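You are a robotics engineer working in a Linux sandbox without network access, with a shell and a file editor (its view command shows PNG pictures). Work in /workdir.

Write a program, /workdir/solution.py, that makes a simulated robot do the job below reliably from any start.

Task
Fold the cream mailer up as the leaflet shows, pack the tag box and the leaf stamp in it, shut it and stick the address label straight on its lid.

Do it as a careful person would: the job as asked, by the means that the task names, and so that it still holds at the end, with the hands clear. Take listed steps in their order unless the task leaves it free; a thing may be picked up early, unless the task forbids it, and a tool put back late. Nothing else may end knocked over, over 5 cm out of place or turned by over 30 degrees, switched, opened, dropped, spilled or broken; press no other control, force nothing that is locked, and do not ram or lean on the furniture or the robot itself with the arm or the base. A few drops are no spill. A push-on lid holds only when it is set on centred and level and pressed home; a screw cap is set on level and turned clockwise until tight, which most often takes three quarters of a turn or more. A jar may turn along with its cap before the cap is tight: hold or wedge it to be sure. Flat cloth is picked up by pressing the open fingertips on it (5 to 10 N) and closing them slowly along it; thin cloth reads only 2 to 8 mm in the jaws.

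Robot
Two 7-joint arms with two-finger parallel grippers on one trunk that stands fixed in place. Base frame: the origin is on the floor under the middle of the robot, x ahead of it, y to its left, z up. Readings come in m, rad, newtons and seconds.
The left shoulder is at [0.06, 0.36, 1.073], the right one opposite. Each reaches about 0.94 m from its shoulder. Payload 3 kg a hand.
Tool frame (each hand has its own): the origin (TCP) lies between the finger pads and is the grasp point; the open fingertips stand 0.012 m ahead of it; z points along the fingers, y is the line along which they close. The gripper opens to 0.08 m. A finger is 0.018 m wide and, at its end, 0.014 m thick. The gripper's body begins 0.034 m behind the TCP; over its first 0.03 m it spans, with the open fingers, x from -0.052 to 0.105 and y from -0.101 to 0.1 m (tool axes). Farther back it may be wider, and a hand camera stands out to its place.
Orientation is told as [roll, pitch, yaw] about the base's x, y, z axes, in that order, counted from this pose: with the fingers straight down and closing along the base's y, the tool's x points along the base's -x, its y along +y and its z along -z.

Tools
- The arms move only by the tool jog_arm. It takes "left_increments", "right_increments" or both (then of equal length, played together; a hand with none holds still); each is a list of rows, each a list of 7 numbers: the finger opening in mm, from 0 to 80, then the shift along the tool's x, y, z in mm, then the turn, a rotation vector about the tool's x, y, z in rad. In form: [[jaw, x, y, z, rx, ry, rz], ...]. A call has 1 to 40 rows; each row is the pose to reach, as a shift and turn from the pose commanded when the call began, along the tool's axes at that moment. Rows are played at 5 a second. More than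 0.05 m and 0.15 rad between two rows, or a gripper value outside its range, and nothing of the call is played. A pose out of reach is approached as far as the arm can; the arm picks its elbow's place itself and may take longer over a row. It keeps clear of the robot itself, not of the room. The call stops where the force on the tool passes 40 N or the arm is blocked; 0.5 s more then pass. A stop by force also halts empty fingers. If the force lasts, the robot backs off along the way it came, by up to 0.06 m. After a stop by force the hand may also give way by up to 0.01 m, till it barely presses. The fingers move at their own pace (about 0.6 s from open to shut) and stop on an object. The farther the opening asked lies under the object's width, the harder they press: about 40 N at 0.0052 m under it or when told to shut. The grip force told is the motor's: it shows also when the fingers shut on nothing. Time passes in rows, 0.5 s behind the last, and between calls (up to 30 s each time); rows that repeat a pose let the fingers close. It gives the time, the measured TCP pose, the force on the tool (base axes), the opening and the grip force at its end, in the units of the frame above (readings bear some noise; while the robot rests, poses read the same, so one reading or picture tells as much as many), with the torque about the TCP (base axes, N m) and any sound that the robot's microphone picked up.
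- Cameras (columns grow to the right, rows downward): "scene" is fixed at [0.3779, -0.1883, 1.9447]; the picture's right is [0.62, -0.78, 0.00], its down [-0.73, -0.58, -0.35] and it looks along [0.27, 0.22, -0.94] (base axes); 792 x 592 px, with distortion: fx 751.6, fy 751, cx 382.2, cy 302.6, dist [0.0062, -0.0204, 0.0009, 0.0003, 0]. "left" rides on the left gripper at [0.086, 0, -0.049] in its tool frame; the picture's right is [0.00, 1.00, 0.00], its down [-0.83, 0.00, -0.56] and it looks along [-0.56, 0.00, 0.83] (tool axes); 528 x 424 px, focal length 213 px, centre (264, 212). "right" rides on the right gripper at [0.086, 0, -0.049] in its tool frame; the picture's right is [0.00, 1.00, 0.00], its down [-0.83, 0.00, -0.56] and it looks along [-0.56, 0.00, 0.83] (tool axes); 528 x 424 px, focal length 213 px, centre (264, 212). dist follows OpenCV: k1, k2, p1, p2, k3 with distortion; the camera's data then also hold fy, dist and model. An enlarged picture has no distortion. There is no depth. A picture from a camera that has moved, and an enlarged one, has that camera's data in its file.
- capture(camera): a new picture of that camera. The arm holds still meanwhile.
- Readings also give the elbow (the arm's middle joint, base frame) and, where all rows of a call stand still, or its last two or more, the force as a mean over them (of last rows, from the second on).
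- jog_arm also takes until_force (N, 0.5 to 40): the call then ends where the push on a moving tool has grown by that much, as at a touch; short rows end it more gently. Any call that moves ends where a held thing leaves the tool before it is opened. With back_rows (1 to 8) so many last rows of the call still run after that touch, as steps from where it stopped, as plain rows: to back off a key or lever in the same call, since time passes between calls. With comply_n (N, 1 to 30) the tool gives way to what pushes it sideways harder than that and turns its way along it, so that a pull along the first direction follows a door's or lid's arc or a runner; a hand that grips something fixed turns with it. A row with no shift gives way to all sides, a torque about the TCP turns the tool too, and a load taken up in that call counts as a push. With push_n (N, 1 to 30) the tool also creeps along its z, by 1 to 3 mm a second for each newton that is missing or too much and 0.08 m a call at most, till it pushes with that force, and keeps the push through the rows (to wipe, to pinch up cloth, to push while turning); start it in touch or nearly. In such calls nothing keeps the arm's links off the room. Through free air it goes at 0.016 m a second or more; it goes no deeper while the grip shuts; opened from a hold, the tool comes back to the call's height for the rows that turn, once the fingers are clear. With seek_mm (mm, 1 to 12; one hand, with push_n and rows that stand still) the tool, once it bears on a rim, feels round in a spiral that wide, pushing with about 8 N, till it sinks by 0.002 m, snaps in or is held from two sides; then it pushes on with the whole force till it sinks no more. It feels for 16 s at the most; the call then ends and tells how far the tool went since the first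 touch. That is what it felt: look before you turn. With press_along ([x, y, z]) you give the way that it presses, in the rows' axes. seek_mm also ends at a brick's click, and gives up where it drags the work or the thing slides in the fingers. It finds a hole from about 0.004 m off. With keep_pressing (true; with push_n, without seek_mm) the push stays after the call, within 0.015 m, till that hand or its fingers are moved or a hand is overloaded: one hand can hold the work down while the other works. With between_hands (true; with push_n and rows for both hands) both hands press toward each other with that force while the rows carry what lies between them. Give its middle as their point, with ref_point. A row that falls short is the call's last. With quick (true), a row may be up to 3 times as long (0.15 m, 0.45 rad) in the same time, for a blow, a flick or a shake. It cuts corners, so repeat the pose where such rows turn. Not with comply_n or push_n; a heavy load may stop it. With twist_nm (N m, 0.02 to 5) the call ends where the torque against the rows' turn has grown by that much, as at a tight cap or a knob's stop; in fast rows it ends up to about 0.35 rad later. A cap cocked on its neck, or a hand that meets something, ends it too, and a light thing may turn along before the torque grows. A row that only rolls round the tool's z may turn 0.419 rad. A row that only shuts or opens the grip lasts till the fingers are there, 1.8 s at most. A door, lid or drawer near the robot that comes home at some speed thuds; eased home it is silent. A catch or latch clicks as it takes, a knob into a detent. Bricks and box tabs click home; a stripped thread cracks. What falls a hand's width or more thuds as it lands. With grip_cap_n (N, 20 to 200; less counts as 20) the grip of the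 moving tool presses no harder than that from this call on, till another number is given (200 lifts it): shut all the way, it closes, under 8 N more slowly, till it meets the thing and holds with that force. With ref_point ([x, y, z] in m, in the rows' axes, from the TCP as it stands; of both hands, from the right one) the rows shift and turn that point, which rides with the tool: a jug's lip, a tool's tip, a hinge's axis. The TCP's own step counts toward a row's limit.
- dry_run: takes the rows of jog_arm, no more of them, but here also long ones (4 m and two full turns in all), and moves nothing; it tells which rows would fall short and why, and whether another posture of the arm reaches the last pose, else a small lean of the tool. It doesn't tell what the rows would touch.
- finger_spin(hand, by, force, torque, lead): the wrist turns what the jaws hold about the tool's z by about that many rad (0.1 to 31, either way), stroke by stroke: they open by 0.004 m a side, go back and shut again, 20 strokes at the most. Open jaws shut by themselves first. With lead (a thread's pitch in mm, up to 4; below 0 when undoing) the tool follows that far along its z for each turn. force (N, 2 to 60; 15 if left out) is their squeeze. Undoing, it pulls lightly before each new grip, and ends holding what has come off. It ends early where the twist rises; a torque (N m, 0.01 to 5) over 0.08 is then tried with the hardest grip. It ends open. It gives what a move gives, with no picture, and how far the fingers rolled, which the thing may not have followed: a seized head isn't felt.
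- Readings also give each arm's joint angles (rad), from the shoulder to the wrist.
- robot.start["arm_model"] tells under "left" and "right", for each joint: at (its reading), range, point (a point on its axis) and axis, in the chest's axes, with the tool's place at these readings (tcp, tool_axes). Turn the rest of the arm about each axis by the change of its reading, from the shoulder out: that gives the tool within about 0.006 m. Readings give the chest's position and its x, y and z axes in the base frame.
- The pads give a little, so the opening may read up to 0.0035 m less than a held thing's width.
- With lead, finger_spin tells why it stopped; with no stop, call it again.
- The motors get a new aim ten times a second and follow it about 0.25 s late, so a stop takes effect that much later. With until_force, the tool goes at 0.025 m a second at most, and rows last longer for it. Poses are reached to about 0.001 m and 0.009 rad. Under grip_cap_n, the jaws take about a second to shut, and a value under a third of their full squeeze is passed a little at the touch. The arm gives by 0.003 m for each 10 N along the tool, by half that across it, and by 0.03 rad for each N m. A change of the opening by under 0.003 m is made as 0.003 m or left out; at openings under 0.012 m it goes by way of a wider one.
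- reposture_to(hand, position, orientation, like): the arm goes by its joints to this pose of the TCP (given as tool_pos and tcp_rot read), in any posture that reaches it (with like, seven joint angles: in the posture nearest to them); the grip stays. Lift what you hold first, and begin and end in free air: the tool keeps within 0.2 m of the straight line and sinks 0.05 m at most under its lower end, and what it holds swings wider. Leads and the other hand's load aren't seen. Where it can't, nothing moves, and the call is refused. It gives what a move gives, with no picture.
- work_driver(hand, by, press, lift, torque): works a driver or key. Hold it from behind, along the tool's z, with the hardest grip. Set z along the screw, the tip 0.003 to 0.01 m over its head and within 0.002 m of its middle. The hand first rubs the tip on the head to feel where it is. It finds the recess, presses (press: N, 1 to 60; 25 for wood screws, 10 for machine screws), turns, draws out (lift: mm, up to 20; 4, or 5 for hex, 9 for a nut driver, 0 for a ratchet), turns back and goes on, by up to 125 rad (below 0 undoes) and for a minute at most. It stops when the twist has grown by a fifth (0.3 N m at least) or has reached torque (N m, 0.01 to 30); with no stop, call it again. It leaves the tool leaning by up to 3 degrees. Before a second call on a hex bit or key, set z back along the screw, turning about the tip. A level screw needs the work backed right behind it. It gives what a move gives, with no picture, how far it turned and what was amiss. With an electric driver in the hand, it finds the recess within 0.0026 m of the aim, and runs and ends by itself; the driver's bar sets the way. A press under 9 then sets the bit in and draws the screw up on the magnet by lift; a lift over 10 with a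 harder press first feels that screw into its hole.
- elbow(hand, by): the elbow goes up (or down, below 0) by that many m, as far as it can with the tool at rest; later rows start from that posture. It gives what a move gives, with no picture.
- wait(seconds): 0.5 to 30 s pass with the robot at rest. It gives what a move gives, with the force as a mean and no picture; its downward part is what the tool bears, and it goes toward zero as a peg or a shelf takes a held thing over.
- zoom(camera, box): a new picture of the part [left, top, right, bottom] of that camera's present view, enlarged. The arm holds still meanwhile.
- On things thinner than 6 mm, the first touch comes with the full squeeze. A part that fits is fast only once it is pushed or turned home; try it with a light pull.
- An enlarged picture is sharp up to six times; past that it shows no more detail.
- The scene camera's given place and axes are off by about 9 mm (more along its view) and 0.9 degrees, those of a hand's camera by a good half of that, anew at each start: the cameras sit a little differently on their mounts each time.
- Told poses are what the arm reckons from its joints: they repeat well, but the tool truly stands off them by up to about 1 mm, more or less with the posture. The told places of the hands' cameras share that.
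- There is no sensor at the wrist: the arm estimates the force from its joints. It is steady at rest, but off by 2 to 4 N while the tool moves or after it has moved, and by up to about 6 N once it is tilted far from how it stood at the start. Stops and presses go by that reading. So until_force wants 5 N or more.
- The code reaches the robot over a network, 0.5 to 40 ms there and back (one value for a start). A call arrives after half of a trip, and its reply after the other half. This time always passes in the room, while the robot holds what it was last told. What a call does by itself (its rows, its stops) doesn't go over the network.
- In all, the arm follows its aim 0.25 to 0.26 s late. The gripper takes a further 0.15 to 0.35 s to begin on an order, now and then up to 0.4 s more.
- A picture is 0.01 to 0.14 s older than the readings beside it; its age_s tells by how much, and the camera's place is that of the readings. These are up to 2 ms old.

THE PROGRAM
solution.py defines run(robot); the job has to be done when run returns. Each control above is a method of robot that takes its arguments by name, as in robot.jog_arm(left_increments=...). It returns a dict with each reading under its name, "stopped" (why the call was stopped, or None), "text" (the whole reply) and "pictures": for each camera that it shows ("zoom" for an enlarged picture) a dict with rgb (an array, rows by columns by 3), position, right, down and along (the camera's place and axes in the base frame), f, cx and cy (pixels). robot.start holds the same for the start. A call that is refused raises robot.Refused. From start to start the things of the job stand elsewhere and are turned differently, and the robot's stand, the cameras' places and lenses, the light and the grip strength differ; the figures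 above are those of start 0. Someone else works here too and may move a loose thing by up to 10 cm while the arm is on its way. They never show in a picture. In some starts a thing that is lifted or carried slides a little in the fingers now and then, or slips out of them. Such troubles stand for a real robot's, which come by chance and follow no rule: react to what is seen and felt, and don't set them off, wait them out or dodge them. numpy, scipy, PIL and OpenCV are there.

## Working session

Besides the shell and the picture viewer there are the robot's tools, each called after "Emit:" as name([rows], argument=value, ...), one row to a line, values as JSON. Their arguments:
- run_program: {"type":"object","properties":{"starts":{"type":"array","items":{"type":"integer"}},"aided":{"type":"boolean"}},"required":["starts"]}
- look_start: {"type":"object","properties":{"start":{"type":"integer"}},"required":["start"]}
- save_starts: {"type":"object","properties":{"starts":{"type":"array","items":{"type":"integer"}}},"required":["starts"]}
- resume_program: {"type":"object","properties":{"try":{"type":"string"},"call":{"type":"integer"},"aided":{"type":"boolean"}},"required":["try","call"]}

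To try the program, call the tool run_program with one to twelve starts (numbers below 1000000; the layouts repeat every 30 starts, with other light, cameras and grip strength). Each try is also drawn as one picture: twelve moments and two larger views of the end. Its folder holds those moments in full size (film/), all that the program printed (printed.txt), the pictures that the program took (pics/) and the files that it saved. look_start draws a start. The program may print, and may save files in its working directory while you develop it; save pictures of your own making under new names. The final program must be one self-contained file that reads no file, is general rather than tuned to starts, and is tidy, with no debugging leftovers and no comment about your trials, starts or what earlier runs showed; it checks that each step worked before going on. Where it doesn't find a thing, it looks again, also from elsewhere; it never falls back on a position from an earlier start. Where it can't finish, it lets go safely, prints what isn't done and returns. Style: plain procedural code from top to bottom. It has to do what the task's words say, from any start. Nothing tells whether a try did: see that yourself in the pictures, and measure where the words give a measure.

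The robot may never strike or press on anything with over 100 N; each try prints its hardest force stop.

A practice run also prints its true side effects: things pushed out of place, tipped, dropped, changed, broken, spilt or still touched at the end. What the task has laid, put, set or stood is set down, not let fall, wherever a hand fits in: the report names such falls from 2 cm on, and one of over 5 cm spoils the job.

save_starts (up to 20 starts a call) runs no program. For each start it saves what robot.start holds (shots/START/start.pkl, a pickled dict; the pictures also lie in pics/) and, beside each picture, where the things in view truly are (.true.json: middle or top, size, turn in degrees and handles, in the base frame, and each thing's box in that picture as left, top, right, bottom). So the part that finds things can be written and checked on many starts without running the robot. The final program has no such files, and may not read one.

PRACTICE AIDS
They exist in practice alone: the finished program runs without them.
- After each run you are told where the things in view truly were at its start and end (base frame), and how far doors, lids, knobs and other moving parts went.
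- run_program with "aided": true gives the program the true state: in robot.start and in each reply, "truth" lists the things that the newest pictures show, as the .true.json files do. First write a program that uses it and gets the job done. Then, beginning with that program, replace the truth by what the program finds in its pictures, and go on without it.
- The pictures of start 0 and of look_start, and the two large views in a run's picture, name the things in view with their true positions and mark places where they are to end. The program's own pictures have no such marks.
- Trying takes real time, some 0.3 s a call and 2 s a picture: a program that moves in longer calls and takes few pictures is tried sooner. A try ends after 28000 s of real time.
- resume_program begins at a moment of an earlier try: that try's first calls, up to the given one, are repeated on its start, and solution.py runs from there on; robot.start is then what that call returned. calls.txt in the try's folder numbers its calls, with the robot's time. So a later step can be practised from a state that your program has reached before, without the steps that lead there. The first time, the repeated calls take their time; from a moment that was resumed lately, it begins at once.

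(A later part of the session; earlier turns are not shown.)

Emit:
run_program(starts=[390,391,393,396,397,399,402,403,406,407,414,415], aided=true)

```text
start 390: the program ran to its end; ended at 1006 s after 696 calls; force stops 3, the hardest at 44 N; side effects: none; picture: runs/072_start390/film.png
truly, at the start (base frame, m): cream mailer middle [0.639, 0.223, 0.741], turned -91.0 degrees; tag box middle [0.802, -0.265, 0.757], turned 175.0 degrees; cream mailer inside top [0.643, 0.223, 0.743], turned -91.0 degrees; leaf stamp middle [0.811, -0.165, 0.758], turned 89.0 degrees; address label middle [0.676, -0.203, 0.824], turned 85.0 degrees; label feeder middle [0.626, -0.199, 0.786], turned 85.0 degrees; cream mailer back wall middle [0.727, 0.221, 0.741], turned to -0.0 degrees (shut 90.0, open 0.0); cream mailer front wall middle [0.551, 0.225, 0.741], turned to 0.0 degrees (shut 90.0, open 0.0); cream mailer right outer wall middle [0.636, 0.1, 0.741], turned to -0.0 degrees (shut 90.0, open 0.0); cream mailer right back ear middle [0.723, 0.105, 0.741], turned to 0.0 degrees (shut 90.0, open 0.0); cream mailer right front ear middle [0.549, 0.109, 0.741], turned to -0.0 degrees (shut 90.0, open 0.0); cream mailer left outer wall middle [0.642, 0.346, 0.741], turned to -0.0 degrees (shut 90.0, open 0.0); cream mailer right wall top middle [0.635, 0.067, 0.741], turned to 0.0 degrees (shut 90.0, open 0.0); cream mailer left back ear middle [0.729, 0.337, 0.741], turned to 0.0 degrees (shut 90.0, open 0.0); cream mailer left front ear middle [0.554, 0.341, 0.741], turned to -0.0 degrees (shut 90.0, open 0.0); cream mailer left wall top middle [0.642, 0.379, 0.741], turned to 0.0 degrees (shut 90.0, open 0.0)
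truly, at the end (base frame, m): cream mailer middle [0.576, 0.144, 0.741], turned -90.0 degrees; tag box middle [0.575, 0.171, 0.751], turned -179.0 degrees; cream mailer inside top [0.579, 0.144, 0.743], turned -90.0 degrees; leaf stamp middle [0.736, -0.163, 0.758], turned 88.0 degrees; address label middle [0.676, -0.203, 0.825], turned 85.0 degrees; cream mailer right lid wing middle [0.636, 0.041, 0.859], turned to -0.3 degrees (shut 90.0, open 0.0); cream mailer left lid wing middle [0.634, 0.248, 0.859], turned to 0.1 degrees (shut 90.0, open 0.0); label feeder middle [0.626, -0.199, 0.786], turned 85.0 degrees; cream mailer right wall top middle [0.576, 0.054, 0.801], turned to 88.7 degrees (shut 90.0, open 0.0); cream mailer left wall top middle [0.575, 0.234, 0.801], turned to 88.1 degrees (shut 90.0, open 0.0); cream mailer tuck flap middle [0.635, 0.145, 0.941], turned to 0.0 degrees (shut 90.0, open 0.0); cream mailer right front ear middle [0.543, 0.054, 0.77], turned to 89.5 degrees (shut 90.0, open 0.0); cream mailer right outer wall middle [0.576, 0.051, 0.771], turned to 89.5 degrees (shut 90.0, open 0.0); cream mailer left front ear middle [0.542, 0.234, 0.77], turned to 89.5 degrees (shut 90.0, open 0.0); cream mailer left outer wall middle [0.575, 0.238, 0.771], turned to 89.5 degrees (shut 90.0, open 0.0); cream mailer right inner wall middle [0.576, 0.058, 0.772], turned to 90.6 degrees (shut 90.0, open 0.0)
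truly, parts that move: cream mailer back wall turns from 90 (shut) to 0 (open) degrees: -0 at the start, -0 to 89.4 on the way, 89.4 at the end; cream mailer front wall turns from 90 (shut) to 0 (open) degrees: 0 at the start, -0.1 to 145 on the way, 90 at the end; cream mailer right outer wall turns from 90 (shut) to 0 (open) degrees: -0 at the start, -0.1 to 90.5 on the way, 89.5 at the end; cream mailer right back ear turns from 90 (shut) to 0 (open) degrees: 0 at the start, 0 to 152.9 on the way, 89.5 at the end; cream mailer right front ear turns from 90 (shut) to 0 (open) degrees: -0 at the start, -24.2 to 150.9 on the way, 89.5 at the end; cream mailer left outer wall turns from 90 (shut) to 0 (open) degrees: -0 at the start, -0.1 to 90.5 on the way, 89.5 at the end; cream mailer right wall top turns from 90 (shut) to 0 (open) degrees: 0 at the start, -2.6 to 89.6 on the way, 88.7 at the end; cream mailer left back ear turns from 90 (shut) to 0 (open) degrees: 0 at the start, 0 to 153.8 on the way, 89.5 at the end
Starting a step afresh: the leaf stamp is not in the tray.
Starting a step afresh: the leaf stamp is not in the tray.
Stopped: the leaf stamp is not in the tray. Not done: pack the leaf stamp; fold the tuck flap; fold the left wing; fold the right wing; shut the lid; stick the label on; check the box

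start 391: the program ran to its end; ended at 1114 s after 679 calls; force stops 3, the hardest at 40 N; side effects: none; picture: runs/072_start391/film.png
truly, at the start (base frame, m): cream mailer middle [0.6, 0.258, 0.741], turned -109.0 degrees; tag box middle [0.619, -0.143, 0.757], turned 2.0 degrees; cream mailer inside top [0.604, 0.256, 0.743], turned -109.0 degrees; leaf stamp middle [0.622, -0.243, 0.758], turned -84.0 degrees; address label middle [0.751, -0.189, 0.824], turned -88.0 degrees; brown project board middle [0.715, -0.19, 0.744], turned -88.0 degrees; label feeder middle [0.801, -0.188, 0.786], turned -88.0 degrees; cream mailer front wall middle [0.517, 0.287, 0.741], turned to 0.0 degrees (shut 90.0, open 0.0); cream mailer left front ear middle [0.557, 0.396, 0.741], turned to -0.0 degrees (shut 90.0, open 0.0); cream mailer left outer wall middle [0.641, 0.374, 0.741], turned to -0.0 degrees (shut 90.0, open 0.0); cream mailer left wall top middle [0.652, 0.405, 0.741], turned to 0.0 degrees (shut 90.0, open 0.0); cream mailer right front ear middle [0.479, 0.177, 0.741], turned to -0.0 degrees (shut 90.0, open 0.0); cream mailer back wall middle [0.684, 0.228, 0.741], turned to -0.0 degrees (shut 90.0, open 0.0); cream mailer right outer wall middle [0.559, 0.142, 0.741], turned to -0.0 degrees (shut 90.0, open 0.0); cream mailer left inner wall middle [0.663, 0.435, 0.741], turned to 0.0 degrees (shut 90.0, open 0.0); cream mailer left back ear middle [0.721, 0.338, 0.741], turned to 0.0 degrees (shut 90.0, open 0.0)
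truly, at the end (base frame, m): address label middle [0.521, 0.134, 0.8], turned -89.0 degrees; cream mailer right wall top middle [0.52, 0.063, 0.801], turned to 86.0 degrees (shut 90.0, open 0.0); cream mailer left wall top middle [0.519, 0.243, 0.801], turned to 87.4 degrees (shut 90.0, open 0.0); cream mailer right front ear middle [0.487, 0.063, 0.77], turned to 89.5 degrees (shut 90.0, open 0.0); cream mailer right outer wall middle [0.52, 0.059, 0.771], turned to 89.5 degrees (shut 90.0, open 0.0); cream mailer left outer wall middle [0.519, 0.247, 0.771], turned to 89.5 degrees (shut 90.0, open 0.0); cream mailer right inner wall middle [0.52, 0.067, 0.772], turned to 93.3 degrees (shut 90.0, open 0.0); cream mailer right lid wing middle [0.521, 0.071, 0.776], turned to 89.5 degrees (shut 90.0, open 0.0); cream mailer left inner wall middle [0.519, 0.239, 0.772], turned to 91.9 degrees (shut 90.0, open 0.0); cream mailer left lid wing middle [0.52, 0.234, 0.776], turned to 91.8 degrees (shut 90.0, open 0.0); felt pad middle [0.627, 0.613, 0.764], turned -90.0 degrees; cream mailer lid middle [0.52, 0.153, 0.798], turned to 91.5 degrees (shut 90.0, open 0.0); cream mailer front wall middle [0.46, 0.153, 0.771], turned to 89.4 degrees (shut 90.0, open 0.0); cream mailer tuck flap middle [0.463, 0.153, 0.77], turned to 88.0 degrees (shut 90.0, open 0.0); brown project board middle [0.715, -0.19, 0.744], turned -88.0 degrees; cream mailer back wall middle [0.578, 0.153, 0.771], turned to 90.8 degrees (shut 90.0, open 0.0)
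truly, parts that move: cream mailer front wall turns from 90 (shut) to 0 (open) degrees: 0 at the start, -0.5 to 146.5 on the way, 89.4 at the end; cream mailer left front ear turns from 90 (shut) to 0 (open) degrees: -0 at the start, -27.9 to 151.5 on the way, 89.5 at the end; cream mailer left outer wall turns from 90 (shut) to 0 (open) degrees: -0 at the start, -0.1 to 90.5 on the way, 89.5 at the end; cream mailer left wall top turns from 90 (shut) to 0 (open) degrees: 0 at the start, -1 to 90.9 on the way, 87.4 at the end; cream mailer right front ear turns from 90 (shut) to 0 (open) degrees: -0 at the start, -27.9 to 153 on the way, 89.5 at the end; cream mailer back wall turns from 90 (shut) to 0 (open) degrees: -0 at the start, -0 to 91.3 on the way, 90.8 at the end; cream mailer right outer wall turns from 90 (shut) to 0 (open) degrees: -0 at the start, -0.1 to 90.5 on the way, 89.5 at the end; cream mailer left inner wall turns from 90 (shut) to 0 (open) degrees: 0 at the start, 0 to 128 on the way, 91.9 at the end

start 393: the program ran to its end; ended at 1002 s after 607 calls; force stops 3, the hardest at 40 N; side effects: none; picture: runs/072_start393/film.png
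truly, at the start (base frame, m): cream mailer middle [0.48, 0.143, 0.741], turned -106.0 degrees; tag box middle [0.489, -0.227, 0.757], turned -6.0 degrees; cream mailer inside top [0.484, 0.142, 0.743], turned -106.0 degrees; leaf stamp middle [0.479, -0.327, 0.758], turned -92.0 degrees; address label middle [0.614, -0.29, 0.824], turned -96.0 degrees; label feeder middle [0.664, -0.295, 0.786], turned -96.0 degrees; brown project board middle [0.578, -0.286, 0.744], turned -96.0 degrees; cream mailer back wall middle [0.566, 0.119, 0.741], turned to -0.0 degrees (shut 90.0, open 0.0); cream mailer lid middle [0.649, 0.095, 0.741], turned to -0.0 degrees (shut 90.0, open 0.0); cream mailer left back ear middle [0.596, 0.231, 0.741], turned to 0.0 degrees (shut 90.0, open 0.0); cream mailer right back ear middle [0.532, 0.008, 0.741], turned to 0.0 degrees (shut 90.0, open 0.0); cream mailer left lid wing middle [0.679, 0.194, 0.741], turned to 0.0 degrees (shut 90.0, open 0.0); cream mailer right lid wing middle [0.621, -0.005, 0.741], turned to 0.0 degrees (shut 90.0, open 0.0); cream mailer tuck flap middle [0.729, 0.072, 0.741], turned to -0.0 degrees (shut 90.0, open 0.0); cream mailer left outer wall middle [0.515, 0.261, 0.741], turned to -0.0 degrees (shut 90.0, open 0.0); cream mailer right outer wall middle [0.446, 0.025, 0.741], turned to -0.0 degrees (shut 90.0, open 0.0)
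truly, at the end (base frame, m): cream mailer middle [0.523, 0.136, 0.741], turned -90.0 degrees; address label middle [0.523, 0.117, 0.8], turned -89.0 degrees; felt pad middle [0.527, 0.513, 0.764], turned -90.0 degrees; cream mailer right wall top middle [0.523, 0.046, 0.801], turned to 86.5 degrees (shut 90.0, open 0.0); cream mailer left wall top middle [0.523, 0.226, 0.801], turned to 86.8 degrees (shut 90.0, open 0.0); cream mailer right front ear middle [0.49, 0.046, 0.77], turned to 89.5 degrees (shut 90.0, open 0.0); cream mailer right outer wall middle [0.523, 0.042, 0.771], turned to 89.5 degrees (shut 90.0, open 0.0); cream mailer left front ear middle [0.49, 0.226, 0.77], turned to 89.5 degrees (shut 90.0, open 0.0); cream mailer left outer wall middle [0.523, 0.23, 0.771], turned to 89.5 degrees (shut 90.0, open 0.0); cream mailer right inner wall middle [0.523, 0.05, 0.772], turned to 92.8 degrees (shut 90.0, open 0.0); cream mailer right lid wing middle [0.524, 0.055, 0.776], turned to 92.4 degrees (shut 90.0, open 0.0); cream mailer left inner wall middle [0.523, 0.222, 0.772], turned to 92.5 degrees (shut 90.0, open 0.0); cream mailer left lid wing middle [0.524, 0.217, 0.776], turned to 91.8 degrees (shut 90.0, open 0.0); red leaf blotter middle [0.625, 0.513, 0.764], turned -90.0 degrees; brown project board middle [0.578, -0.286, 0.744], turned -96.0 degrees; label feeder middle [0.664, -0.294, 0.786], turned -96.0 degrees
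truly, parts that move: cream mailer back wall turns from 90 (shut) to 0 (open) degrees: -0 at the start, -0 to 91.3 on the way, 90.8 at the end; cream mailer lid turns from 90 (shut) to 0 (open) degrees: -0 at the start, -2.8 to 91.5 on the way, 91.5 at the end; cream mailer left back ear turns from 90 (shut) to 0 (open) degrees: 0 at the start, 0 to 153.4 on the way, 89.5 at the end; cream mailer right back ear turns from 90 (shut) to 0 (open) degrees: 0 at the start, -0.1 to 154.3 on the way, 89.5 at the end; cream mailer left lid wing turns from 90 (shut) to 0 (open) degrees: 0 at the start, 0 to 157.5 on the way, 91.8 at the end; cream mailer right lid wing turns from 90 (shut) to 0 (open) degrees: 0 at the start, -0.9 to 158.7 on the way, 92.4 at the end; cream mailer tuck flap turns from 90 (shut) to 0 (open) degrees: -0 at the start, -0 to 119.2 on the way, 88 at the end; cream mailer left outer wall turns from 90 (shut) to 0 (open) degrees: -0 at the start, -0.1 to 90.5 on the way, 89.5 at the end

start 396: the program ran to its end; ended at 893 s after 552 calls; force stops 2, the hardest at 40 N; side effects: none; picture: runs/072_start396/film.png
truly, at the start (base frame, m): cream mailer middle [0.583, 0.132, 0.741], turned -89.0 degrees; tag box middle [0.49, -0.222, 0.757], turned 0.0 degrees; cream mailer inside top [0.587, 0.132, 0.743], turned -89.0 degrees; leaf stamp middle [0.49, -0.322, 0.758], turned -86.0 degrees; address label middle [0.621, -0.271, 0.824], turned -90.0 degrees; brown project board middle [0.585, -0.271, 0.744], turned -90.0 degrees; label feeder middle [0.671, -0.27, 0.786], turned -90.0 degrees; cream mailer front wall middle [0.495, 0.13, 0.741], turned to 0.0 degrees (shut 90.0, open 0.0); cream mailer left front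 ear middle [0.493, 0.246, 0.741], turned to -0.0 degrees (shut 90.0, open 0.0); cream mailer left outer wall middle [0.58, 0.254, 0.741], turned to -0.0 degrees (shut 90.0, open 0.0); cream mailer back wall middle [0.671, 0.133, 0.741], turned to -0.0 degrees (shut 90.0, open 0.0); cream mailer right front ear middle [0.498, 0.014, 0.741], turned to -0.0 degrees (shut 90.0, open 0.0); cream mailer right outer wall middle [0.585, 0.009, 0.741], turned to -0.0 degrees (shut 90.0, open 0.0); cream mailer left wall top middle [0.58, 0.287, 0.741], turned to 0.0 degrees (shut 90.0, open 0.0); cream mailer left back ear middle [0.668, 0.249, 0.741], turned to 0.0 degrees (shut 90.0, open 0.0); cream mailer right wall top middle [0.586, -0.024, 0.741], turned to 0.0 degrees (shut 90.0, open 0.0)
truly, at the end (base frame, m): cream mailer middle [0.527, 0.138, 0.741], turned -89.0 degrees; address label middle [0.529, 0.119, 0.8], turned -88.0 degrees; cream mailer right wall top middle [0.528, 0.048, 0.801], turned to 83.7 degrees (shut 90.0, open 0.0); felt pad middle [0.577, 0.513, 0.764], turned -90.0 degrees; cream mailer left wall top middle [0.526, 0.228, 0.801], turned to 86.5 degrees (shut 90.0, open 0.0); cream mailer right front ear middle [0.495, 0.047, 0.77], turned to 89.5 degrees (shut 90.0, open 0.0); cream mailer right outer wall middle [0.528, 0.045, 0.771], turned to 89.6 degrees (shut 90.0, open 0.0); cream mailer left front ear middle [0.492, 0.228, 0.77], turned to 89.5 degrees (shut 90.0, open 0.0); cream mailer right inner wall middle [0.528, 0.052, 0.772], turned to 95.6 degrees (shut 90.0, open 0.0); cream mailer left outer wall middle [0.526, 0.232, 0.771], turned to 89.5 degrees (shut 90.0, open 0.0); cream mailer right lid wing middle [0.529, 0.056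, 0.776], turned to 91.2 degrees (shut 90.0, open 0.0); cream mailer left inner wall middle [0.526, 0.224, 0.772], turned to 92.8 degrees (shut 90.0, open 0.0); cream mailer left lid wing middle [0.526, 0.219, 0.776], turned to 93.0 degrees (shut 90.0, open 0.0); brown project board middle [0.585, -0.271, 0.744], turned -90.0 degrees; label feeder middle [0.671, -0.27, 0.786], turned -90.0 degrees; red leaf blotter middle [0.675, 0.513, 0.764], turned -90.0 degrees
truly, parts that move: cream mailer front wall turns from 90 (shut) to 0 (open) degrees: 0 at the start, 0 to 144.6 on the way, 89.4 at the end; cream mailer left front ear turns from 90 (shut) to 0 (open) degrees: -0 at the start, -23 to 150.9 on the way, 89.5 at the end; cream mailer left outer wall turns from 90 (shut) to 0 (open) degrees: -0 at the start, -0.1 to 90.5 on the way, 89.5 at the end; cream mailer back wall turns from 90 (shut) to 0 (open) degrees: -0 at the start, -0 to 91.3 on the way, 90.8 at the end; cream mailer right front ear turns from 90 (shut) to 0 (open) degrees: -0 at the start, -23 to 152.3 on the way, 89.5 at the end; cream mailer right outer wall turns from 90 (shut) to 0 (open) degrees: -0 at the start, -0.1 to 90.5 on the way, 89.6 at the end; cream mailer left wall top turns from 90 (shut) to 0 (open) degrees: 0 at the start, -2.7 to 89.9 on the way, 86.5 at the end; cream mailer left back ear turns from 90 (shut) to 0 (open) degrees: 0 at the start, 0 to 154.3 on the way, 89.5 at the end

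start 397: the program ran to its end; ended at 941 s after 575 calls; force stops 1, the hardest at 40 N; side effects: none; picture: runs/072_start397/film.png
truly, at the start (base frame, m): cream mailer middle [0.6, 0.258, 0.741], turned -99.0 degrees; tag box middle [0.639, -0.084, 0.757], turned 2.0 degrees; cream mailer inside top [0.604, 0.257, 0.743], turned -99.0 degrees; leaf stamp middle [0.642, -0.184, 0.758], turned -84.0 degrees; address label middle [0.771, -0.13, 0.824], turned -88.0 degrees; cream mailer front wall middle [0.513, 0.271, 0.741], turned to -0.0 degrees (shut 90.0, open 0.0); cream mailer left front ear middle [0.532, 0.385, 0.741], turned to -0.0 degrees (shut 90.0, open 0.0); cream mailer left outer wall middle [0.619, 0.379, 0.741], turned to -0.0 degrees (shut 90.0, open 0.0); cream mailer left wall top middle [0.624, 0.412, 0.741], turned to 0.0 degrees (shut 90.0, open 0.0); cream mailer left inner wall middle [0.629, 0.444, 0.741], turned to 0.0 degrees (shut 90.0, open 0.0); cream mailer right front ear middle [0.497, 0.156, 0.741], turned to -0.0 degrees (shut 90.0, open 0.0); cream mailer back wall middle [0.688, 0.244, 0.741], turned to -0.0 degrees (shut 90.0, open 0.0); cream mailer left back ear middle [0.704, 0.359, 0.741], turned to 0.0 degrees (shut 90.0, open 0.0); brown project board middle [0.735, -0.131, 0.744], turned -88.0 degrees; cream mailer right outer wall middle [0.582, 0.136, 0.741], turned to -0.0 degrees (shut 90.0, open 0.0); label feeder middle [0.821, -0.129, 0.786], turned -88.0 degrees
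truly, at the end (base frame, m): address label middle [0.562, 0.196, 0.8], turned -88.0 degrees; cream mailer right wall top middle [0.561, 0.125, 0.801], turned to 86.1 degrees (shut 90.0, open 0.0); cream mailer left wall top middle [0.56, 0.305, 0.801], turned to 86.5 degrees (shut 90.0, open 0.0); cream mailer right front ear middle [0.528, 0.125, 0.77], turned to 89.5 degrees (shut 90.0, open 0.0); cream mailer right outer wall middle [0.561, 0.121, 0.771], turned to 89.5 degrees (shut 90.0, open 0.0); cream mailer left front ear middle [0.527, 0.305, 0.77], turned to 89.5 degrees (shut 90.0, open 0.0); cream mailer left outer wall middle [0.56, 0.309, 0.771], turned to 89.5 degrees (shut 90.0, open 0.0); cream mailer right inner wall middle [0.561, 0.129, 0.772], turned to 93.1 degrees (shut 90.0, open 0.0); cream mailer right lid wing middle [0.561, 0.133, 0.776], turned to 90.8 degrees (shut 90.0, open 0.0); cream mailer left inner wall middle [0.56, 0.301, 0.772], turned to 92.8 degrees (shut 90.0, open 0.0); cream mailer left lid wing middle [0.56, 0.296, 0.776], turned to 92.6 degrees (shut 90.0, open 0.0); felt pad middle [0.677, 0.663, 0.764], turned -90.0 degrees; cream mailer lid middle [0.561, 0.215, 0.798], turned to 91.5 degrees (shut 90.0, open 0.0); brown project board middle [0.735, -0.131, 0.744], turned -88.0 degrees; cream mailer front wall middle [0.501, 0.215, 0.771], turned to 89.4 degrees (shut 90.0, open 0.0); cream mailer tuck flap middle [0.504, 0.215, 0.77], turned to 88.0 degrees (shut 90.0, open 0.0)
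truly, parts that move: cream mailer front wall turns from 90 (shut) to 0 (open) degrees: -0 at the start, -1.4 to 146.9 on the way, 89.4 at the end; cream mailer left front ear turns from 90 (shut) to 0 (open) degrees: -0 at the start, -27.9 to 151.7 on the way, 89.5 at the end; cream mailer left outer wall turns from 90 (shut) to 0 (open) degrees: -0 at the start, -0.1 to 90.5 on the way, 89.5 at the end; cream mailer left wall top turns from 90 (shut) to 0 (open) degrees: 0 at the start, -2.4 to 90.1 on the way, 86.5 at the end; cream mailer left inner wall turns from 90 (shut) to 0 (open) degrees: 0 at the start, 0 to 127.3 on the way, 92.8 at the end; cream mailer right front ear turns from 90 (shut) to 0 (open) degrees: -0 at the start, -27.9 to 149.8 on the way, 89.5 at the end; cream mailer back wall turns from 90 (shut) to 0 (open) degrees: -0 at the start, -0 to 91.3 on the way, 90.8 at the end; cream mailer left back ear turns from 90 (shut) to 0 (open) degrees: 0 at the start, 0 to 154.4 on the way, 89.5 at the end

start 399: the program ran to its end; ended at 975 s after 604 calls; force stops 2, the hardest at 40 N; side effects: none; picture: runs/072_start399/film.png
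truly, at the start (base frame, m): cream mailer middle [0.507, 0.2, 0.741], turned -75.0 degrees; tag box middle [0.514, -0.177, 0.757], turned 2.0 degrees; cream mailer inside top [0.51, 0.201, 0.743], turned -75.0 degrees; leaf stamp middle [0.517, -0.277, 0.758], turned -84.0 degrees; address label middle [0.647, -0.223, 0.824], turned -88.0 degrees; cream mailer left lid wing middle [0.651, 0.345, 0.741], turned to 0.0 degrees (shut 90.0, open 0.0); cream mailer lid middle [0.676, 0.245, 0.741], turned to -0.0 degrees (shut 90.0, open 0.0); cream mailer back wall middle [0.592, 0.222, 0.741], turned to -0.0 degrees (shut 90.0, open 0.0); cream mailer left back ear middle [0.561, 0.334, 0.741], turned to 0.0 degrees (shut 90.0, open 0.0); cream mailer tuck flap middle [0.757, 0.266, 0.741], turned to -0.0 degrees (shut 90.0, open 0.0); cream mailer left outer wall middle [0.475, 0.319, 0.741], turned to -0.0 degrees (shut 90.0, open 0.0); cream mailer right lid wing middle [0.704, 0.145, 0.741], turned to 0.0 degrees (shut 90.0, open 0.0); label feeder middle [0.697, -0.222, 0.786], turned -88.0 degrees; brown project board middle [0.611, -0.224, 0.744], turned -88.0 degrees; cream mailer left wall top middle [0.467, 0.35, 0.741], turned to 0.0 degrees (shut 90.0, open 0.0); cream mailer right back ear middle [0.621, 0.11, 0.741], turned to 0.0 degrees (shut 90.0, open 0.0)
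truly, at the end (base frame, m): cream mailer middle [0.523, 0.134, 0.741], turned -89.0 degrees; address label middle [0.526, 0.112, 0.8], turned -87.0 degrees; cream mailer right wall top middle [0.525, 0.044, 0.801], turned to 87.0 degrees (shut 90.0, open 0.0); cream mailer left wall top middle [0.52, 0.224, 0.801], turned to 86.9 degrees (shut 90.0, open 0.0); felt pad middle [0.527, 0.563, 0.764], turned -90.0 degrees; cream mailer right front ear middle [0.492, 0.043, 0.77], turned to 89.5 degrees (shut 90.0, open 0.0); cream mailer right outer wall middle [0.525, 0.04, 0.771], turned to 89.5 degrees (shut 90.0, open 0.0); cream mailer left front ear middle [0.487, 0.223, 0.77], turned to 89.5 degrees (shut 90.0, open 0.0); cream mailer left outer wall middle [0.52, 0.227, 0.771], turned to 89.5 degrees (shut 90.0, open 0.0); cream mailer right lid wing middle [0.525, 0.052, 0.776], turned to 89.7 degrees (shut 90.0, open 0.0); cream mailer right inner wall middle [0.525, 0.047, 0.772], turned to 92.3 degrees (shut 90.0, open 0.0); brown project board middle [0.611, -0.224, 0.744], turned -88.0 degrees; cream mailer left inner wall middle [0.52, 0.22, 0.772], turned to 92.4 degrees (shut 90.0, open 0.0); cream mailer left lid wing middle [0.521, 0.215, 0.776], turned to 91.5 degrees (shut 90.0, open 0.0); label feeder middle [0.697, -0.222, 0.786], turned -88.0 degrees; red leaf blotter middle [0.625, 0.563, 0.764], turned -90.0 degrees
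truly, parts that move: cream mailer left lid wing turns from 90 (shut) to 0 (open) degrees: 0 at the start, 0 to 157.1 on the way, 91.5 at the end; cream mailer lid turns from 90 (shut) to 0 (open) degrees: -0 at the start, -2.4 to 91.5 on the way, 91.5 at the end; cream mailer back wall turns from 90 (shut) to 0 (open) degrees: -0 at the start, -0 to 91.3 on the way, 90.8 at the end; cream mailer left back ear turns from 90 (shut) to 0 (open) degrees: 0 at the start, 0 to 154.7 on the way, 89.5 at the end; cream mailer tuck flap turns from 90 (shut) to 0 (open) degrees: -0 at the start, -0 to 116.6 on the way, 88 at the end; cream mailer left outer wall turns from 90 (shut) to 0 (open) degrees: -0 at the start, -0.1 to 90.5 on the way, 89.5 at the end; cream mailer right lid wing turns from 90 (shut) to 0 (open) degrees: 0 at the start, -0.8 to 155 on the way, 89.7 at the end; cream mailer left wall top turns from 90 (shut) to 0 (open) degrees: 0 at the start, -2.1 to 90.2 on the way, 86.9 at the end

start 402: the program ran to its end; ended at 972 s after 596 calls; force stops 1, the hardest at 40 N; side effects: none; picture: runs/072_start402/film.png
truly, at the start (base frame, m): cream mailer middle [0.486, 0.166, 0.741], turned -100.0 degrees; tag box middle [0.524, -0.189, 0.757], turned 3.0 degrees; cream mailer inside top [0.49, 0.166, 0.743], turned -100.0 degrees; leaf stamp middle [0.529, -0.288, 0.758], turned -83.0 degrees; address label middle [0.657, -0.231, 0.824], turned -87.0 degrees; cream mailer left back ear middle [0.593, 0.265, 0.741], turned to 0.0 degrees (shut 90.0, open 0.0); cream mailer left lid wing middle [0.679, 0.236, 0.741], turned to 0.0 degrees (shut 90.0, open 0.0); label feeder middle [0.707, -0.228, 0.786], turned -87.0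 degrees; cream mailer lid middle [0.659, 0.135, 0.741], turned to -0.0 degrees (shut 90.0, open 0.0); cream mailer back wall middle [0.574, 0.15, 0.741], turned to -0.0 degrees (shut 90.0, open 0.0); cream mailer left outer wall middle [0.508, 0.287, 0.741], turned to -0.0 degrees (shut 90.0, open 0.0); cream mailer left wall top middle [0.514, 0.32, 0.741], turned to 0.0 degrees (shut 90.0, open 0.0); cream mailer left inner wall middle [0.52, 0.351, 0.741], turned to 0.0 degrees (shut 90.0, open 0.0); brown project board middle [0.621, -0.233, 0.744], turned -87.0 degrees; cream mailer tuck flap middle [0.741, 0.12, 0.741], turned to -0.0 degrees (shut 90.0, open 0.0); mailer leaflet middle [0.902, 0.106, 0.873], turned -90.0 degrees
truly, at the end (base frame, m): cream mailer middle [0.527, 0.131, 0.741], turned -84.0 degrees; address label middle [0.531, 0.109, 0.8], turned -83.0 degrees; cream mailer right wall top middle [0.537, 0.041, 0.801], turned to 85.3 degrees (shut 90.0, open 0.0); cream mailer left wall top middle [0.518, 0.22, 0.801], turned to 87.4 degrees (shut 90.0, open 0.0); cream mailer right front ear middle [0.504, 0.038, 0.77], turned to 89.5 degrees (shut 90.0, open 0.0); brown project board middle [0.621, -0.233, 0.744], turned -87.0 degrees; cream mailer left front ear middle [0.485, 0.217, 0.77], turned to 89.5 degrees (shut 90.0, open 0.0); cream mailer left outer wall middle [0.517, 0.224, 0.771], turned to 89.5 degrees (shut 90.0, open 0.0); cream mailer right outer wall middle [0.538, 0.038, 0.771], turned to 89.5 degrees (shut 90.0, open 0.0); cream mailer right inner wall middle [0.537, 0.045, 0.772], turned to 93.9 degrees (shut 90.0, open 0.0); cream mailer left inner wall middle [0.518, 0.217, 0.772], turned to 91.9 degrees (shut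 90.0, open 0.0); cream mailer right lid wing middle [0.537, 0.049, 0.776], turned to 90.4 degrees (shut 90.0, open 0.0); cream mailer left lid wing middle [0.519, 0.211, 0.776], turned to 92.5 degrees (shut 90.0, open 0.0); felt pad middle [0.527, 0.563, 0.764], turned -90.0 degrees; label feeder middle [0.707, -0.228, 0.786], turned -87.0 degrees; red leaf blotter middle [0.625, 0.563, 0.764], turned -90.0 degrees
truly, parts that move: cream mailer left back ear turns from 90 (shut) to 0 (open) degrees: 0 at the start, 0 to 154.2 on the way, 89.5 at the end; cream mailer left lid wing turns from 90 (shut) to 0 (open) degrees: 0 at the start, 0 to 158.6 on the way, 92.5 at the end; cream mailer lid turns from 90 (shut) to 0 (open) degrees: -0 at the start, -2.2 to 91.5 on the way, 91.5 at the end; cream mailer back wall turns from 90 (shut) to 0 (open) degrees: -0 at the start, -0 to 91.3 on the way, 90.8 at the end; cream mailer left outer wall turns from 90 (shut) to 0 (open) degrees: -0 at the start, -0.1 to 90.5 on the way, 89.5 at the end; cream mailer left wall top turns from 90 (shut) to 0 (open) degrees: 0 at the start, -2.2 to 90.7 on the way, 87.4 at the end; cream mailer left inner wall turns from 90 (shut) to 0 (open) degrees: 0 at the start, 0 to 128.3 on the way, 91.9 at the end; cream mailer tuck flap turns from 90 (shut) to 0 (open) degrees: -0 at the start, -0 to 120.9 on the way, 88.1 at the end

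start 403: the program ran to its end; ended at 966 s after 598 calls; force stops 2, the hardest at 40 N; side effects: none; picture: runs/072_start403/film.png
truly, at the start (base frame, m): cream mailer middle [0.559, 0.347, 0.741], turned -98.0 degrees; tag box middle [0.496, -0.03, 0.757], turned -5.0 degrees; cream mailer inside top [0.563, 0.346, 0.743], turned -98.0 degrees; leaf stamp middle [0.488, -0.13, 0.758], turned -91.0 degrees; address label middle [0.622, -0.09, 0.824], turned -95.0 degrees; label feeder middle [0.672, -0.094, 0.786], turned -95.0 degrees; cream mailer front wall middle [0.472, 0.359, 0.741], turned to 0.0 degrees (shut 90.0, open 0.0); cream mailer right outer wall middle [0.542, 0.225, 0.741], turned to -0.0 degrees (shut 90.0, open 0.0); cream mailer right front ear middle [0.456, 0.244, 0.741], turned to -0.0 degrees (shut 90.0, open 0.0); cream mailer back wall middle [0.647, 0.335, 0.741], turned to -0.0 degrees (shut 90.0, open 0.0); cream mailer right wall top middle [0.537, 0.193, 0.741], turned to 0.0 degrees (shut 90.0, open 0.0); cream mailer right back ear middle [0.629, 0.22, 0.741], turned to 0.0 degrees (shut 90.0, open 0.0); brown project board middle [0.586, -0.087, 0.744], turned -95.0 degrees; cream mailer left outer wall middle [0.576, 0.469, 0.741], turned to -0.0 degrees (shut 90.0, open 0.0); cream mailer left front ear middle [0.489, 0.474, 0.741], turned to -0.0 degrees (shut 90.0, open 0.0); cream mailer right inner wall middle [0.533, 0.161, 0.741], turned to 0.0 degrees (shut 90.0, open 0.0)
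truly, at the end (base frame, m): cream mailer middle [0.526, 0.266, 0.741], turned -88.0 degrees; address label middle [0.529, 0.247, 0.8], turned -87.0 degrees; cream mailer right wall top middle [0.529, 0.176, 0.801], turned to 85.3 degrees (shut 90.0, open 0.0); cream mailer left wall top middle [0.523, 0.356, 0.801], turned to 87.2 degrees (shut 90.0, open 0.0); brown project board middle [0.586, -0.087, 0.744], turned -95.0 degrees; cream mailer right front ear middle [0.495, 0.175, 0.77], turned to 89.5 degrees (shut 90.0, open 0.0); cream mailer right outer wall middle [0.529, 0.172, 0.771], turned to 89.5 degrees (shut 90.0, open 0.0); cream mailer left front ear middle [0.49, 0.355, 0.77], turned to 89.5 degrees (shut 90.0, open 0.0); cream mailer left outer wall middle [0.523, 0.359, 0.771], turned to 89.5 degrees (shut 90.0, open 0.0); cream mailer right inner wall middle [0.528, 0.18, 0.772], turned to 94.0 degrees (shut 90.0, open 0.0); cream mailer left inner wall middle [0.524, 0.352, 0.772], turned to 92.1 degrees (shut 90.0, open 0.0); cream mailer left lid wing middle [0.524, 0.347, 0.776], turned to 93.2 degrees (shut 90.0, open 0.0); label feeder middle [0.672, -0.094, 0.786], turned -95.0 degrees; felt pad middle [0.577, 0.713, 0.764], turned -90.0 degrees; cream mailer lid middle [0.527, 0.266, 0.798], turned to 91.5 degrees (shut 90.0, open 0.0); cream mailer front wall middle [0.467, 0.264, 0.771], turned to 89.4 degrees (shut 90.0, open 0.0)
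truly, parts that move: cream mailer front wall turns from 90 (shut) to 0 (open) degrees: 0 at the start, 0 to 146.8 on the way, 89.4 at the end; cream mailer right outer wall turns from 90 (shut) to 0 (open) degrees: -0 at the start, -0.1 to 90.6 on the way, 89.5 at the end; cream mailer right front ear turns from 90 (shut) to 0 (open) degrees: -0 at the start, -27.9 to 156.5 on the way, 89.5 at the end; cream mailer back wall turns from 90 (shut) to 0 (open) degrees: -0 at the start, -0 to 91.3 on the way, 90.8 at the end; cream mailer right wall top turns from 90 (shut) to 0 (open) degrees: 0 at the start, -2.7 to 88.7 on the way, 85.3 at the end; cream mailer right back ear turns from 90 (shut) to 0 (open) degrees: 0 at the start, 0 to 153.6 on the way, 89.5 at the end; cream mailer left outer wall turns from 90 (shut) to 0 (open) degrees: -0 at the start, -0.1 to 90.5 on the way, 89.5 at the end; cream mailer left front ear turns from 90 (shut) to 0 (open) degrees: -0 at the start, -27.9 to 152.6 on the way, 89.5 at the end

start 406: the program ran to its end; ended at 974 s after 588 calls; force stops 3, the hardest at 41 N; side effects: none; picture: runs/072_start406/film.png
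truly, at the start (base frame, m): cream mailer middle [0.573, 0.319, 0.741], turned -91.0 degrees; tag box middle [0.61, -0.032, 0.757], turned -2.0 degrees; cream mailer inside top [0.577, 0.319, 0.743], turned -91.0 degrees; leaf stamp middle [0.606, -0.132, 0.758], turned -88.0 degrees; address label middle [0.738, -0.087, 0.824], turned -92.0 degrees; cream mailer front wall middle [0.485, 0.321, 0.741], turned to 0.0 degrees (shut 90.0, open 0.0); label feeder middle [0.788, -0.089, 0.786], turned -92.0 degrees; cream mailer left front ear middle [0.489, 0.437, 0.741], turned to -0.0 degrees (shut 90.0, open 0.0); brown project board middle [0.703, -0.085, 0.744], turned -92.0 degrees; cream mailer left outer wall middle [0.576, 0.442, 0.741], turned to -0.0 degrees (shut 90.0, open 0.0); cream mailer right front ear middle [0.484, 0.205, 0.741], turned to -0.0 degrees (shut 90.0, open 0.0); cream mailer left wall top middle [0.577, 0.475, 0.741], turned to 0.0 degrees (shut 90.0, open 0.0); cream mailer right outer wall middle [0.571, 0.196, 0.741], turned to -0.0 degrees (shut 90.0, open 0.0); cream mailer back wall middle [0.662, 0.317, 0.741], turned to -0.0 degrees (shut 90.0, open 0.0); cream mailer left inner wall middle [0.577, 0.507, 0.741], turned to 0.0 degrees (shut 90.0, open 0.0); cream mailer right wall top middle [0.57, 0.163, 0.741], turned to 0.0 degrees (shut 90.0, open 0.0)
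truly, at the end (base frame, m): cream mailer middle [0.521, 0.262, 0.741], turned -88.0 degrees; address label middle [0.52, 0.243, 0.8], turned -87.0 degrees; cream mailer right wall top middle [0.523, 0.171, 0.801], turned to 85.9 degrees (shut 90.0, open 0.0); cream mailer left wall top middle [0.518, 0.352, 0.801], turned to 88.0 degrees (shut 90.0, open 0.0); cream mailer right front ear middle [0.49, 0.171, 0.77], turned to 89.5 degrees (shut 90.0, open 0.0); cream mailer right outer wall middle [0.523, 0.168, 0.771], turned to 89.5 degrees (shut 90.0, open 0.0); cream mailer left front ear middle [0.485, 0.351, 0.77], turned to 89.5 degrees (shut 90.0, open 0.0); cream mailer left outer wall middle [0.518, 0.355, 0.771], turned to 89.5 degrees (shut 90.0, open 0.0); cream mailer right inner wall middle [0.523, 0.175, 0.772], turned to 93.4 degrees (shut 90.0, open 0.0); cream mailer right lid wing middle [0.523, 0.18, 0.776], turned to 92.1 degrees (shut 90.0, open 0.0); cream mailer left inner wall middle [0.518, 0.348, 0.772], turned to 91.3 degrees (shut 90.0, open 0.0); cream mailer left lid wing middle [0.519, 0.343, 0.776], turned to 91.8 degrees (shut 90.0, open 0.0); felt pad middle [0.627, 0.713, 0.764], turned -90.0 degrees; cream mailer lid middle [0.521, 0.262, 0.798], turned to 91.5 degrees (shut 90.0, open 0.0); brown project board middle [0.703, -0.085, 0.744], turned -92.0 degrees; cream mailer front wall middle [0.461, 0.26, 0.771], turned to 89.4 degrees (shut 90.0, open 0.0)
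truly, parts that move: cream mailer front wall turns from 90 (shut) to 0 (open) degrees: 0 at the start, -1 to 145.1 on the way, 89.4 at the end; cream mailer left front ear turns from 90 (shut) to 0 (open) degrees: -0 at the start, -24.6 to 151 on the way, 89.5 at the end; cream mailer left outer wall turns from 90 (shut) to 0 (open) degrees: -0 at the start, -0.1 to 90.5 on the way, 89.5 at the end; cream mailer right front ear turns from 90 (shut) to 0 (open) degrees: -0 at the start, -24.6 to 152.9 on the way, 89.5 at the end; cream mailer left wall top turns from 90 (shut) to 0 (open) degrees: 0 at the start, -1.5 to 91.4 on the way, 88 at the end; cream mailer right outer wall turns from 90 (shut) to 0 (open) degrees: -0 at the start, -0.1 to 90.5 on the way, 89.5 at the end; cream mailer back wall turns from 90 (shut) to 0 (open) degrees: -0 at the start, -0 to 91.3 on the way, 90.8 at the end; cream mailer left inner wall turns from 90 (shut) to 0 (open) degrees: 0 at the start, 0 to 129.1 on the way, 91.3 at the end

start 407: the program ran to its end; ended at 986 s after 595 calls; force stops 1, the hardest at 40 N; side effects: none; picture: runs/072_start407/film.png
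truly, at the start (base frame, m): cream mailer middle [0.658, 0.192, 0.741], turned -64.0 degrees; tag box middle [0.632, -0.18, 0.757], turned 1.0 degrees; cream mailer inside top [0.662, 0.193, 0.743], turned -64.0 degrees; leaf stamp middle [0.633, -0.28, 0.758], turned -85.0 degrees; address label middle [0.763, -0.229, 0.824], turned -89.0 degrees; cream mailer left front ear middle [0.528, 0.257, 0.741], turned to -0.0 degrees (shut 90.0, open 0.0); cream mailer left outer wall middle [0.604, 0.302, 0.741], turned to -0.0 degrees (shut 90.0, open 0.0); cream mailer left wall top middle [0.589, 0.332, 0.741], turned to 0.0 degrees (shut 90.0, open 0.0); cream mailer left inner wall middle [0.575, 0.361, 0.741], turned to 0.0 degrees (shut 90.0, open 0.0); cream mailer front wall middle [0.579, 0.153, 0.741], turned to 0.0 degrees (shut 90.0, open 0.0); cream mailer left back ear middle [0.685, 0.334, 0.741], turned to 0.0 degrees (shut 90.0, open 0.0); cream mailer back wall middle [0.738, 0.231, 0.741], turned to -0.0 degrees (shut 90.0, open 0.0); cream mailer right front ear middle [0.631, 0.049, 0.741], turned to -0.0 degrees (shut 90.0, open 0.0); cream mailer right outer wall middle [0.712, 0.081, 0.741], turned to -0.0 degrees (shut 90.0, open 0.0); cream mailer left lid wing middle [0.771, 0.363, 0.741], turned to 0.0 degrees (shut 90.0, open 0.0); cream mailer lid middle [0.815, 0.269, 0.741], turned to -0.0 degrees (shut 90.0, open 0.0)
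truly, at the end (base frame, m): cream mailer middle [0.574, 0.132, 0.741], turned -90.0 degrees; address label middle [0.576, 0.113, 0.8], turned -89.0 degrees; cream mailer right wall top middle [0.574, 0.042, 0.801], turned to 86.3 degrees (shut 90.0, open 0.0); cream mailer left wall top middle [0.573, 0.222, 0.801], turned to 86.5 degrees (shut 90.0, open 0.0); cream mailer right front ear middle [0.541, 0.042, 0.77], turned to 89.5 degrees (shut 90.0, open 0.0); cream mailer right outer wall middle [0.574, 0.039, 0.771], turned to 89.5 degrees (shut 90.0, open 0.0); cream mailer left front ear middle [0.54, 0.222, 0.77], turned to 89.5 degrees (shut 90.0, open 0.0); cream mailer left outer wall middle [0.573, 0.226, 0.771], turned to 89.5 degrees (shut 90.0, open 0.0); cream mailer right inner wall middle [0.574, 0.046, 0.772], turned to 93.0 degrees (shut 90.0, open 0.0); cream mailer right lid wing middle [0.575, 0.05, 0.776], turned to 89.7 degrees (shut 90.0, open 0.0); cream mailer left inner wall middle [0.573, 0.218, 0.772], turned to 92.8 degrees (shut 90.0, open 0.0); cream mailer left lid wing middle [0.574, 0.213, 0.776], turned to 91.5 degrees (shut 90.0, open 0.0); felt pad middle [0.677, 0.563, 0.764], turned -90.0 degrees; brown project board middle [0.727, -0.229, 0.744], turned -89.0 degrees; cream mailer lid middle [0.575, 0.132, 0.798], turned to 91.5 degrees (shut 90.0, open 0.0); cream mailer front wall middle [0.515, 0.132, 0.771], turned to 89.4 degrees (shut 90.0, open 0.0)
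truly, parts that move: cream mailer left front ear turns from 90 (shut) to 0 (open) degrees: -0 at the start, -24.7 to 153 on the way, 89.5 at the end; cream mailer left outer wall turns from 90 (shut) to 0 (open) degrees: -0 at the start, -0.1 to 90.5 on the way, 89.5 at the end; cream mailer left wall top turns from 90 (shut) to 0 (open) degrees: 0 at the start, -2.8 to 89.9 on the way, 86.5 at the end; cream mailer left inner wall turns from 90 (shut) to 0 (open) degrees: 0 at the start, 0 to 127.5 on the way, 92.8 at the end; cream mailer front wall turns from 90 (shut) to 0 (open) degrees: 0 at the start, -1.3 to 145.2 on the way, 89.4 at the end; cream mailer left back ear turns from 90 (shut) to 0 (open) degrees: 0 at the start, 0 to 153.8 on the way, 89.5 at the end; cream mailer back wall turns from 90 (shut) to 0 (open) degrees: -0 at the start, -0 to 91.3 on the way, 90.8 at the end; cream mailer right front ear turns from 90 (shut) to 0 (open) degrees: -0 at the start, -24.7 to 152.7 on the way, 89.5 at the end

start 414: the program ran to its end; ended at 928 s after 564 calls; force stops 1, the hardest at 42 N; side effects: none; picture: runs/072_start414/film.png
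truly, at the start (base frame, m): cream mailer middle [0.622, 0.266, 0.741], turned -86.0 degrees; tag box middle [0.597, -0.099, 0.757], turned 4.0 degrees; cream mailer inside top [0.626, 0.266, 0.743], turned -86.0 degrees; leaf stamp middle [0.605, -0.198, 0.758], turned -82.0 degrees; address label middle [0.731, -0.138, 0.824], turned -86.0 degrees; cream mailer front wall middle [0.534, 0.26, 0.741], turned to 0.0 degrees (shut 90.0, open 0.0); brown project board middle [0.696, -0.141, 0.744], turned -86.0 degrees; cream mailer left front ear middle [0.527, 0.376, 0.741], turned to -0.0 degrees (shut 90.0, open 0.0); label feeder middle [0.781, -0.135, 0.786], turned -86.0 degrees; cream mailer right front ear middle [0.543, 0.145, 0.741], turned to -0.0 degrees (shut 90.0, open 0.0); cream mailer left outer wall middle [0.614, 0.389, 0.741], turned to -0.0 degrees (shut 90.0, open 0.0); cream mailer left wall top middle [0.612, 0.422, 0.741], turned to 0.0 degrees (shut 90.0, open 0.0); cream mailer left inner wall middle [0.61, 0.454, 0.741], turned to 0.0 degrees (shut 90.0, open 0.0); cream mailer right outer wall middle [0.63, 0.143, 0.741], turned to -0.0 degrees (shut 90.0, open 0.0); cream mailer right wall top middle [0.633, 0.111, 0.741], turned to 0.0 degrees (shut 90.0, open 0.0); cream mailer back wall middle [0.711, 0.272, 0.741], turned to -0.0 degrees (shut 90.0, open 0.0)
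truly, at the end (base frame, m): cream mailer middle [0.568, 0.185, 0.741], turned -90.0 degrees; address label middle [0.57, 0.164, 0.8], turned -89.0 degrees; cream mailer right wall top middle [0.569, 0.094, 0.801], turned to 86.1 degrees (shut 90.0, open 0.0); cream mailer left wall top middle [0.568, 0.275, 0.801], turned to 86.5 degrees (shut 90.0, open 0.0); cream mailer right front ear middle [0.536, 0.094, 0.77], turned to 89.5 degrees (shut 90.0, open 0.0); cream mailer right outer wall middle [0.569, 0.091, 0.771], turned to 89.5 degrees (shut 90.0, open 0.0); cream mailer left outer wall middle [0.568, 0.278, 0.771], turned to 89.5 degrees (shut 90.0, open 0.0); cream mailer right inner wall middle [0.569, 0.098, 0.772], turned to 93.2 degrees (shut 90.0, open 0.0); cream mailer right lid wing middle [0.569, 0.103, 0.776], turned to 90.8 degrees (shut 90.0, open 0.0); cream mailer left inner wall middle [0.568, 0.271, 0.772], turned to 92.8 degrees (shut 90.0, open 0.0); cream mailer left lid wing middle [0.569, 0.266, 0.776], turned to 91.8 degrees (shut 90.0, open 0.0); brown project board middle [0.696, -0.141, 0.744], turned -86.0 degrees; cream mailer lid middle [0.569, 0.185, 0.798], turned to 91.5 degrees (shut 90.0, open 0.0); label feeder middle [0.781, -0.135, 0.786], turned -86.0 degrees; felt pad middle [0.677, 0.663, 0.764], turned -90.0 degrees; cream mailer front wall middle [0.509, 0.184, 0.771], turned to 89.4 degrees (shut 90.0, open 0.0)
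truly, parts that move: cream mailer front wall turns from 90 (shut) to 0 (open) degrees: 0 at the start, -0.3 to 146.8 on the way, 89.4 at the end; cream mailer left front ear turns from 90 (shut) to 0 (open) degrees: -0 at the start, -27.9 to 149.4 on the way, 89.5 at the end; cream mailer right front ear turns from 90 (shut) to 0 (open) degrees: -0 at the start, -27.9 to 151.9 on the way, 89.5 at the end; cream mailer left outer wall turns from 90 (shut) to 0 (open) degrees: -0 at the start, -0.1 to 90.5 on the way, 89.5 at the end; cream mailer left wall top turns from 90 (shut) to 0 (open) degrees: 0 at the start, -2.5 to 90.3 on the way, 86.5 at the end; cream mailer left inner wall turns from 90 (shut) to 0 (open) degrees: 0 at the start, 0 to 129.5 on the way, 92.8 at the end; cream mailer right outer wall turns from 90 (shut) to 0 (open) degrees: -0 at the start, -0.1 to 90.6 on the way, 89.5 at the end; cream mailer right wall top turns from 90 (shut) to 0 (open) degrees: 0 at the start, -2.4 to 89.3 on the way, 86.1 at the end

start 415: the program ran to its end; ended at 1318 s after 819 calls; force stops 1, the hardest at 40 N; side effects: none; picture: runs/072_start415/film.png
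truly, at the start (base frame, m): cream mailer middle [0.505, 0.295, 0.741], turned -106.0 degrees; tag box middle [0.49, -0.092, 0.757], turned 2.0 degrees; cream mailer inside top [0.509, 0.294, 0.743], turned -106.0 degrees; leaf stamp middle [0.493, -0.192, 0.758], turned -84.0 degrees; address label middle [0.623, -0.138, 0.824], turned -88.0 degrees; label feeder middle [0.673, -0.136, 0.786], turned -88.0 degrees; brown project board middle [0.587, -0.139, 0.744], turned -88.0 degrees; cream mailer left outer wall middle [0.538, 0.414, 0.741], turned to -0.0 degrees (shut 90.0, open 0.0); cream mailer left wall top middle [0.547, 0.445, 0.741], turned to 0.0 degrees (shut 90.0, open 0.0); cream mailer left front ear middle [0.452, 0.431, 0.741], turned to -0.0 degrees (shut 90.0, open 0.0); cream mailer left back ear middle [0.62, 0.383, 0.741], turned to 0.0 degrees (shut 90.0, open 0.0); cream mailer left inner wall middle [0.556, 0.476, 0.741], turned to 0.0 degrees (shut 90.0, open 0.0); cream mailer front wall middle [0.42, 0.319, 0.741], turned to 0.0 degrees (shut 90.0, open 0.0); cream mailer back wall middle [0.59, 0.271, 0.741], turned to -0.0 degrees (shut 90.0, open 0.0); cream mailer left lid wing middle [0.703, 0.347, 0.741], turned to 0.0 degrees (shut 90.0, open 0.0); cream mailer lid middle [0.674, 0.248, 0.741], turned to -0.0 degrees (shut 90.0, open 0.0)
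truly, at the end (base frame, m): address label middle [0.522, 0.193, 0.8], turned -90.0 degrees; cream mailer right wall top middle [0.523, 0.121, 0.801], turned to 85.6 degrees (shut 90.0, open 0.0); cream mailer left wall top middle [0.523, 0.302, 0.801], turned to 86.7 degrees (shut 90.0, open 0.0); brown project board middle [0.587, -0.139, 0.744], turned -88.0 degrees; cream mailer right outer wall middle [0.523, 0.118, 0.771], turned to 89.5 degrees (shut 90.0, open 0.0); cream mailer left front ear middle [0.49, 0.301, 0.77], turned to 89.5 degrees (shut 90.0, open 0.0); cream mailer left outer wall middle [0.523, 0.305, 0.771], turned to 89.5 degrees (shut 90.0, open 0.0); cream mailer right inner wall middle [0.523, 0.125, 0.772], turned to 93.7 degrees (shut 90.0, open 0.0); cream mailer right lid wing middle [0.524, 0.13, 0.776], turned to 91.5 degrees (shut 90.0, open 0.0); cream mailer left inner wall middle [0.523, 0.298, 0.772], turned to 92.6 degrees (shut 90.0, open 0.0); cream mailer left lid wing middle [0.523, 0.293, 0.776], turned to 91.8 degrees (shut 90.0, open 0.0); label feeder middle [0.673, -0.136, 0.786], turned -88.0 degrees; felt pad middle [0.577, 0.663, 0.764], turned -90.0 degrees; cream mailer lid middle [0.524, 0.211, 0.798], turned to 91.5 degrees (shut 90.0, open 0.0); cream mailer front wall middle [0.464, 0.211, 0.771], turned to 89.4 degrees (shut 90.0, open 0.0); cream mailer tuck flap middle [0.467, 0.211, 0.77], turned to 88.1 degrees (shut 90.0, open 0.0)
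truly, parts that move: cream mailer left outer wall turns from 90 (shut) to 0 (open) degrees: -0 at the start, -0.1 to 90.6 on the way, 89.5 at the end; cream mailer left wall top turns from 90 (shut) to 0 (open) degrees: 0 at the start, -2.4 to 90.2 on the way, 86.7 at the end; cream mailer left front ear turns from 90 (shut) to 0 (open) degrees: -0 at the start, -27.9 to 151 on the way, 89.5 at the end; cream mailer left back ear turns from 90 (shut) to 0 (open) degrees: 0 at the start, 0 to 153.4 on the way, 89.5 at the end; cream mailer left inner wall turns from 90 (shut) to 0 (open) degrees: 0 at the start, 0 to 128.6 on the way, 92.6 at the end; cream mailer front wall turns from 90 (shut) to 0 (open) degrees: 0 at the start, 0 to 146.7 on the way, 89.4 at the end; cream mailer back wall turns from 90 (shut) to 0 (open) degrees: -0 at the start, -0.1 to 91.3 on the way, 90.8 at the end; cream mailer left lid wing turns from 90 (shut) to 0 (open) degrees: 0 at the start, 0 to 156.9 on the way, 91.8 at the end
Starting a step afresh: the front wall does not stand.
```

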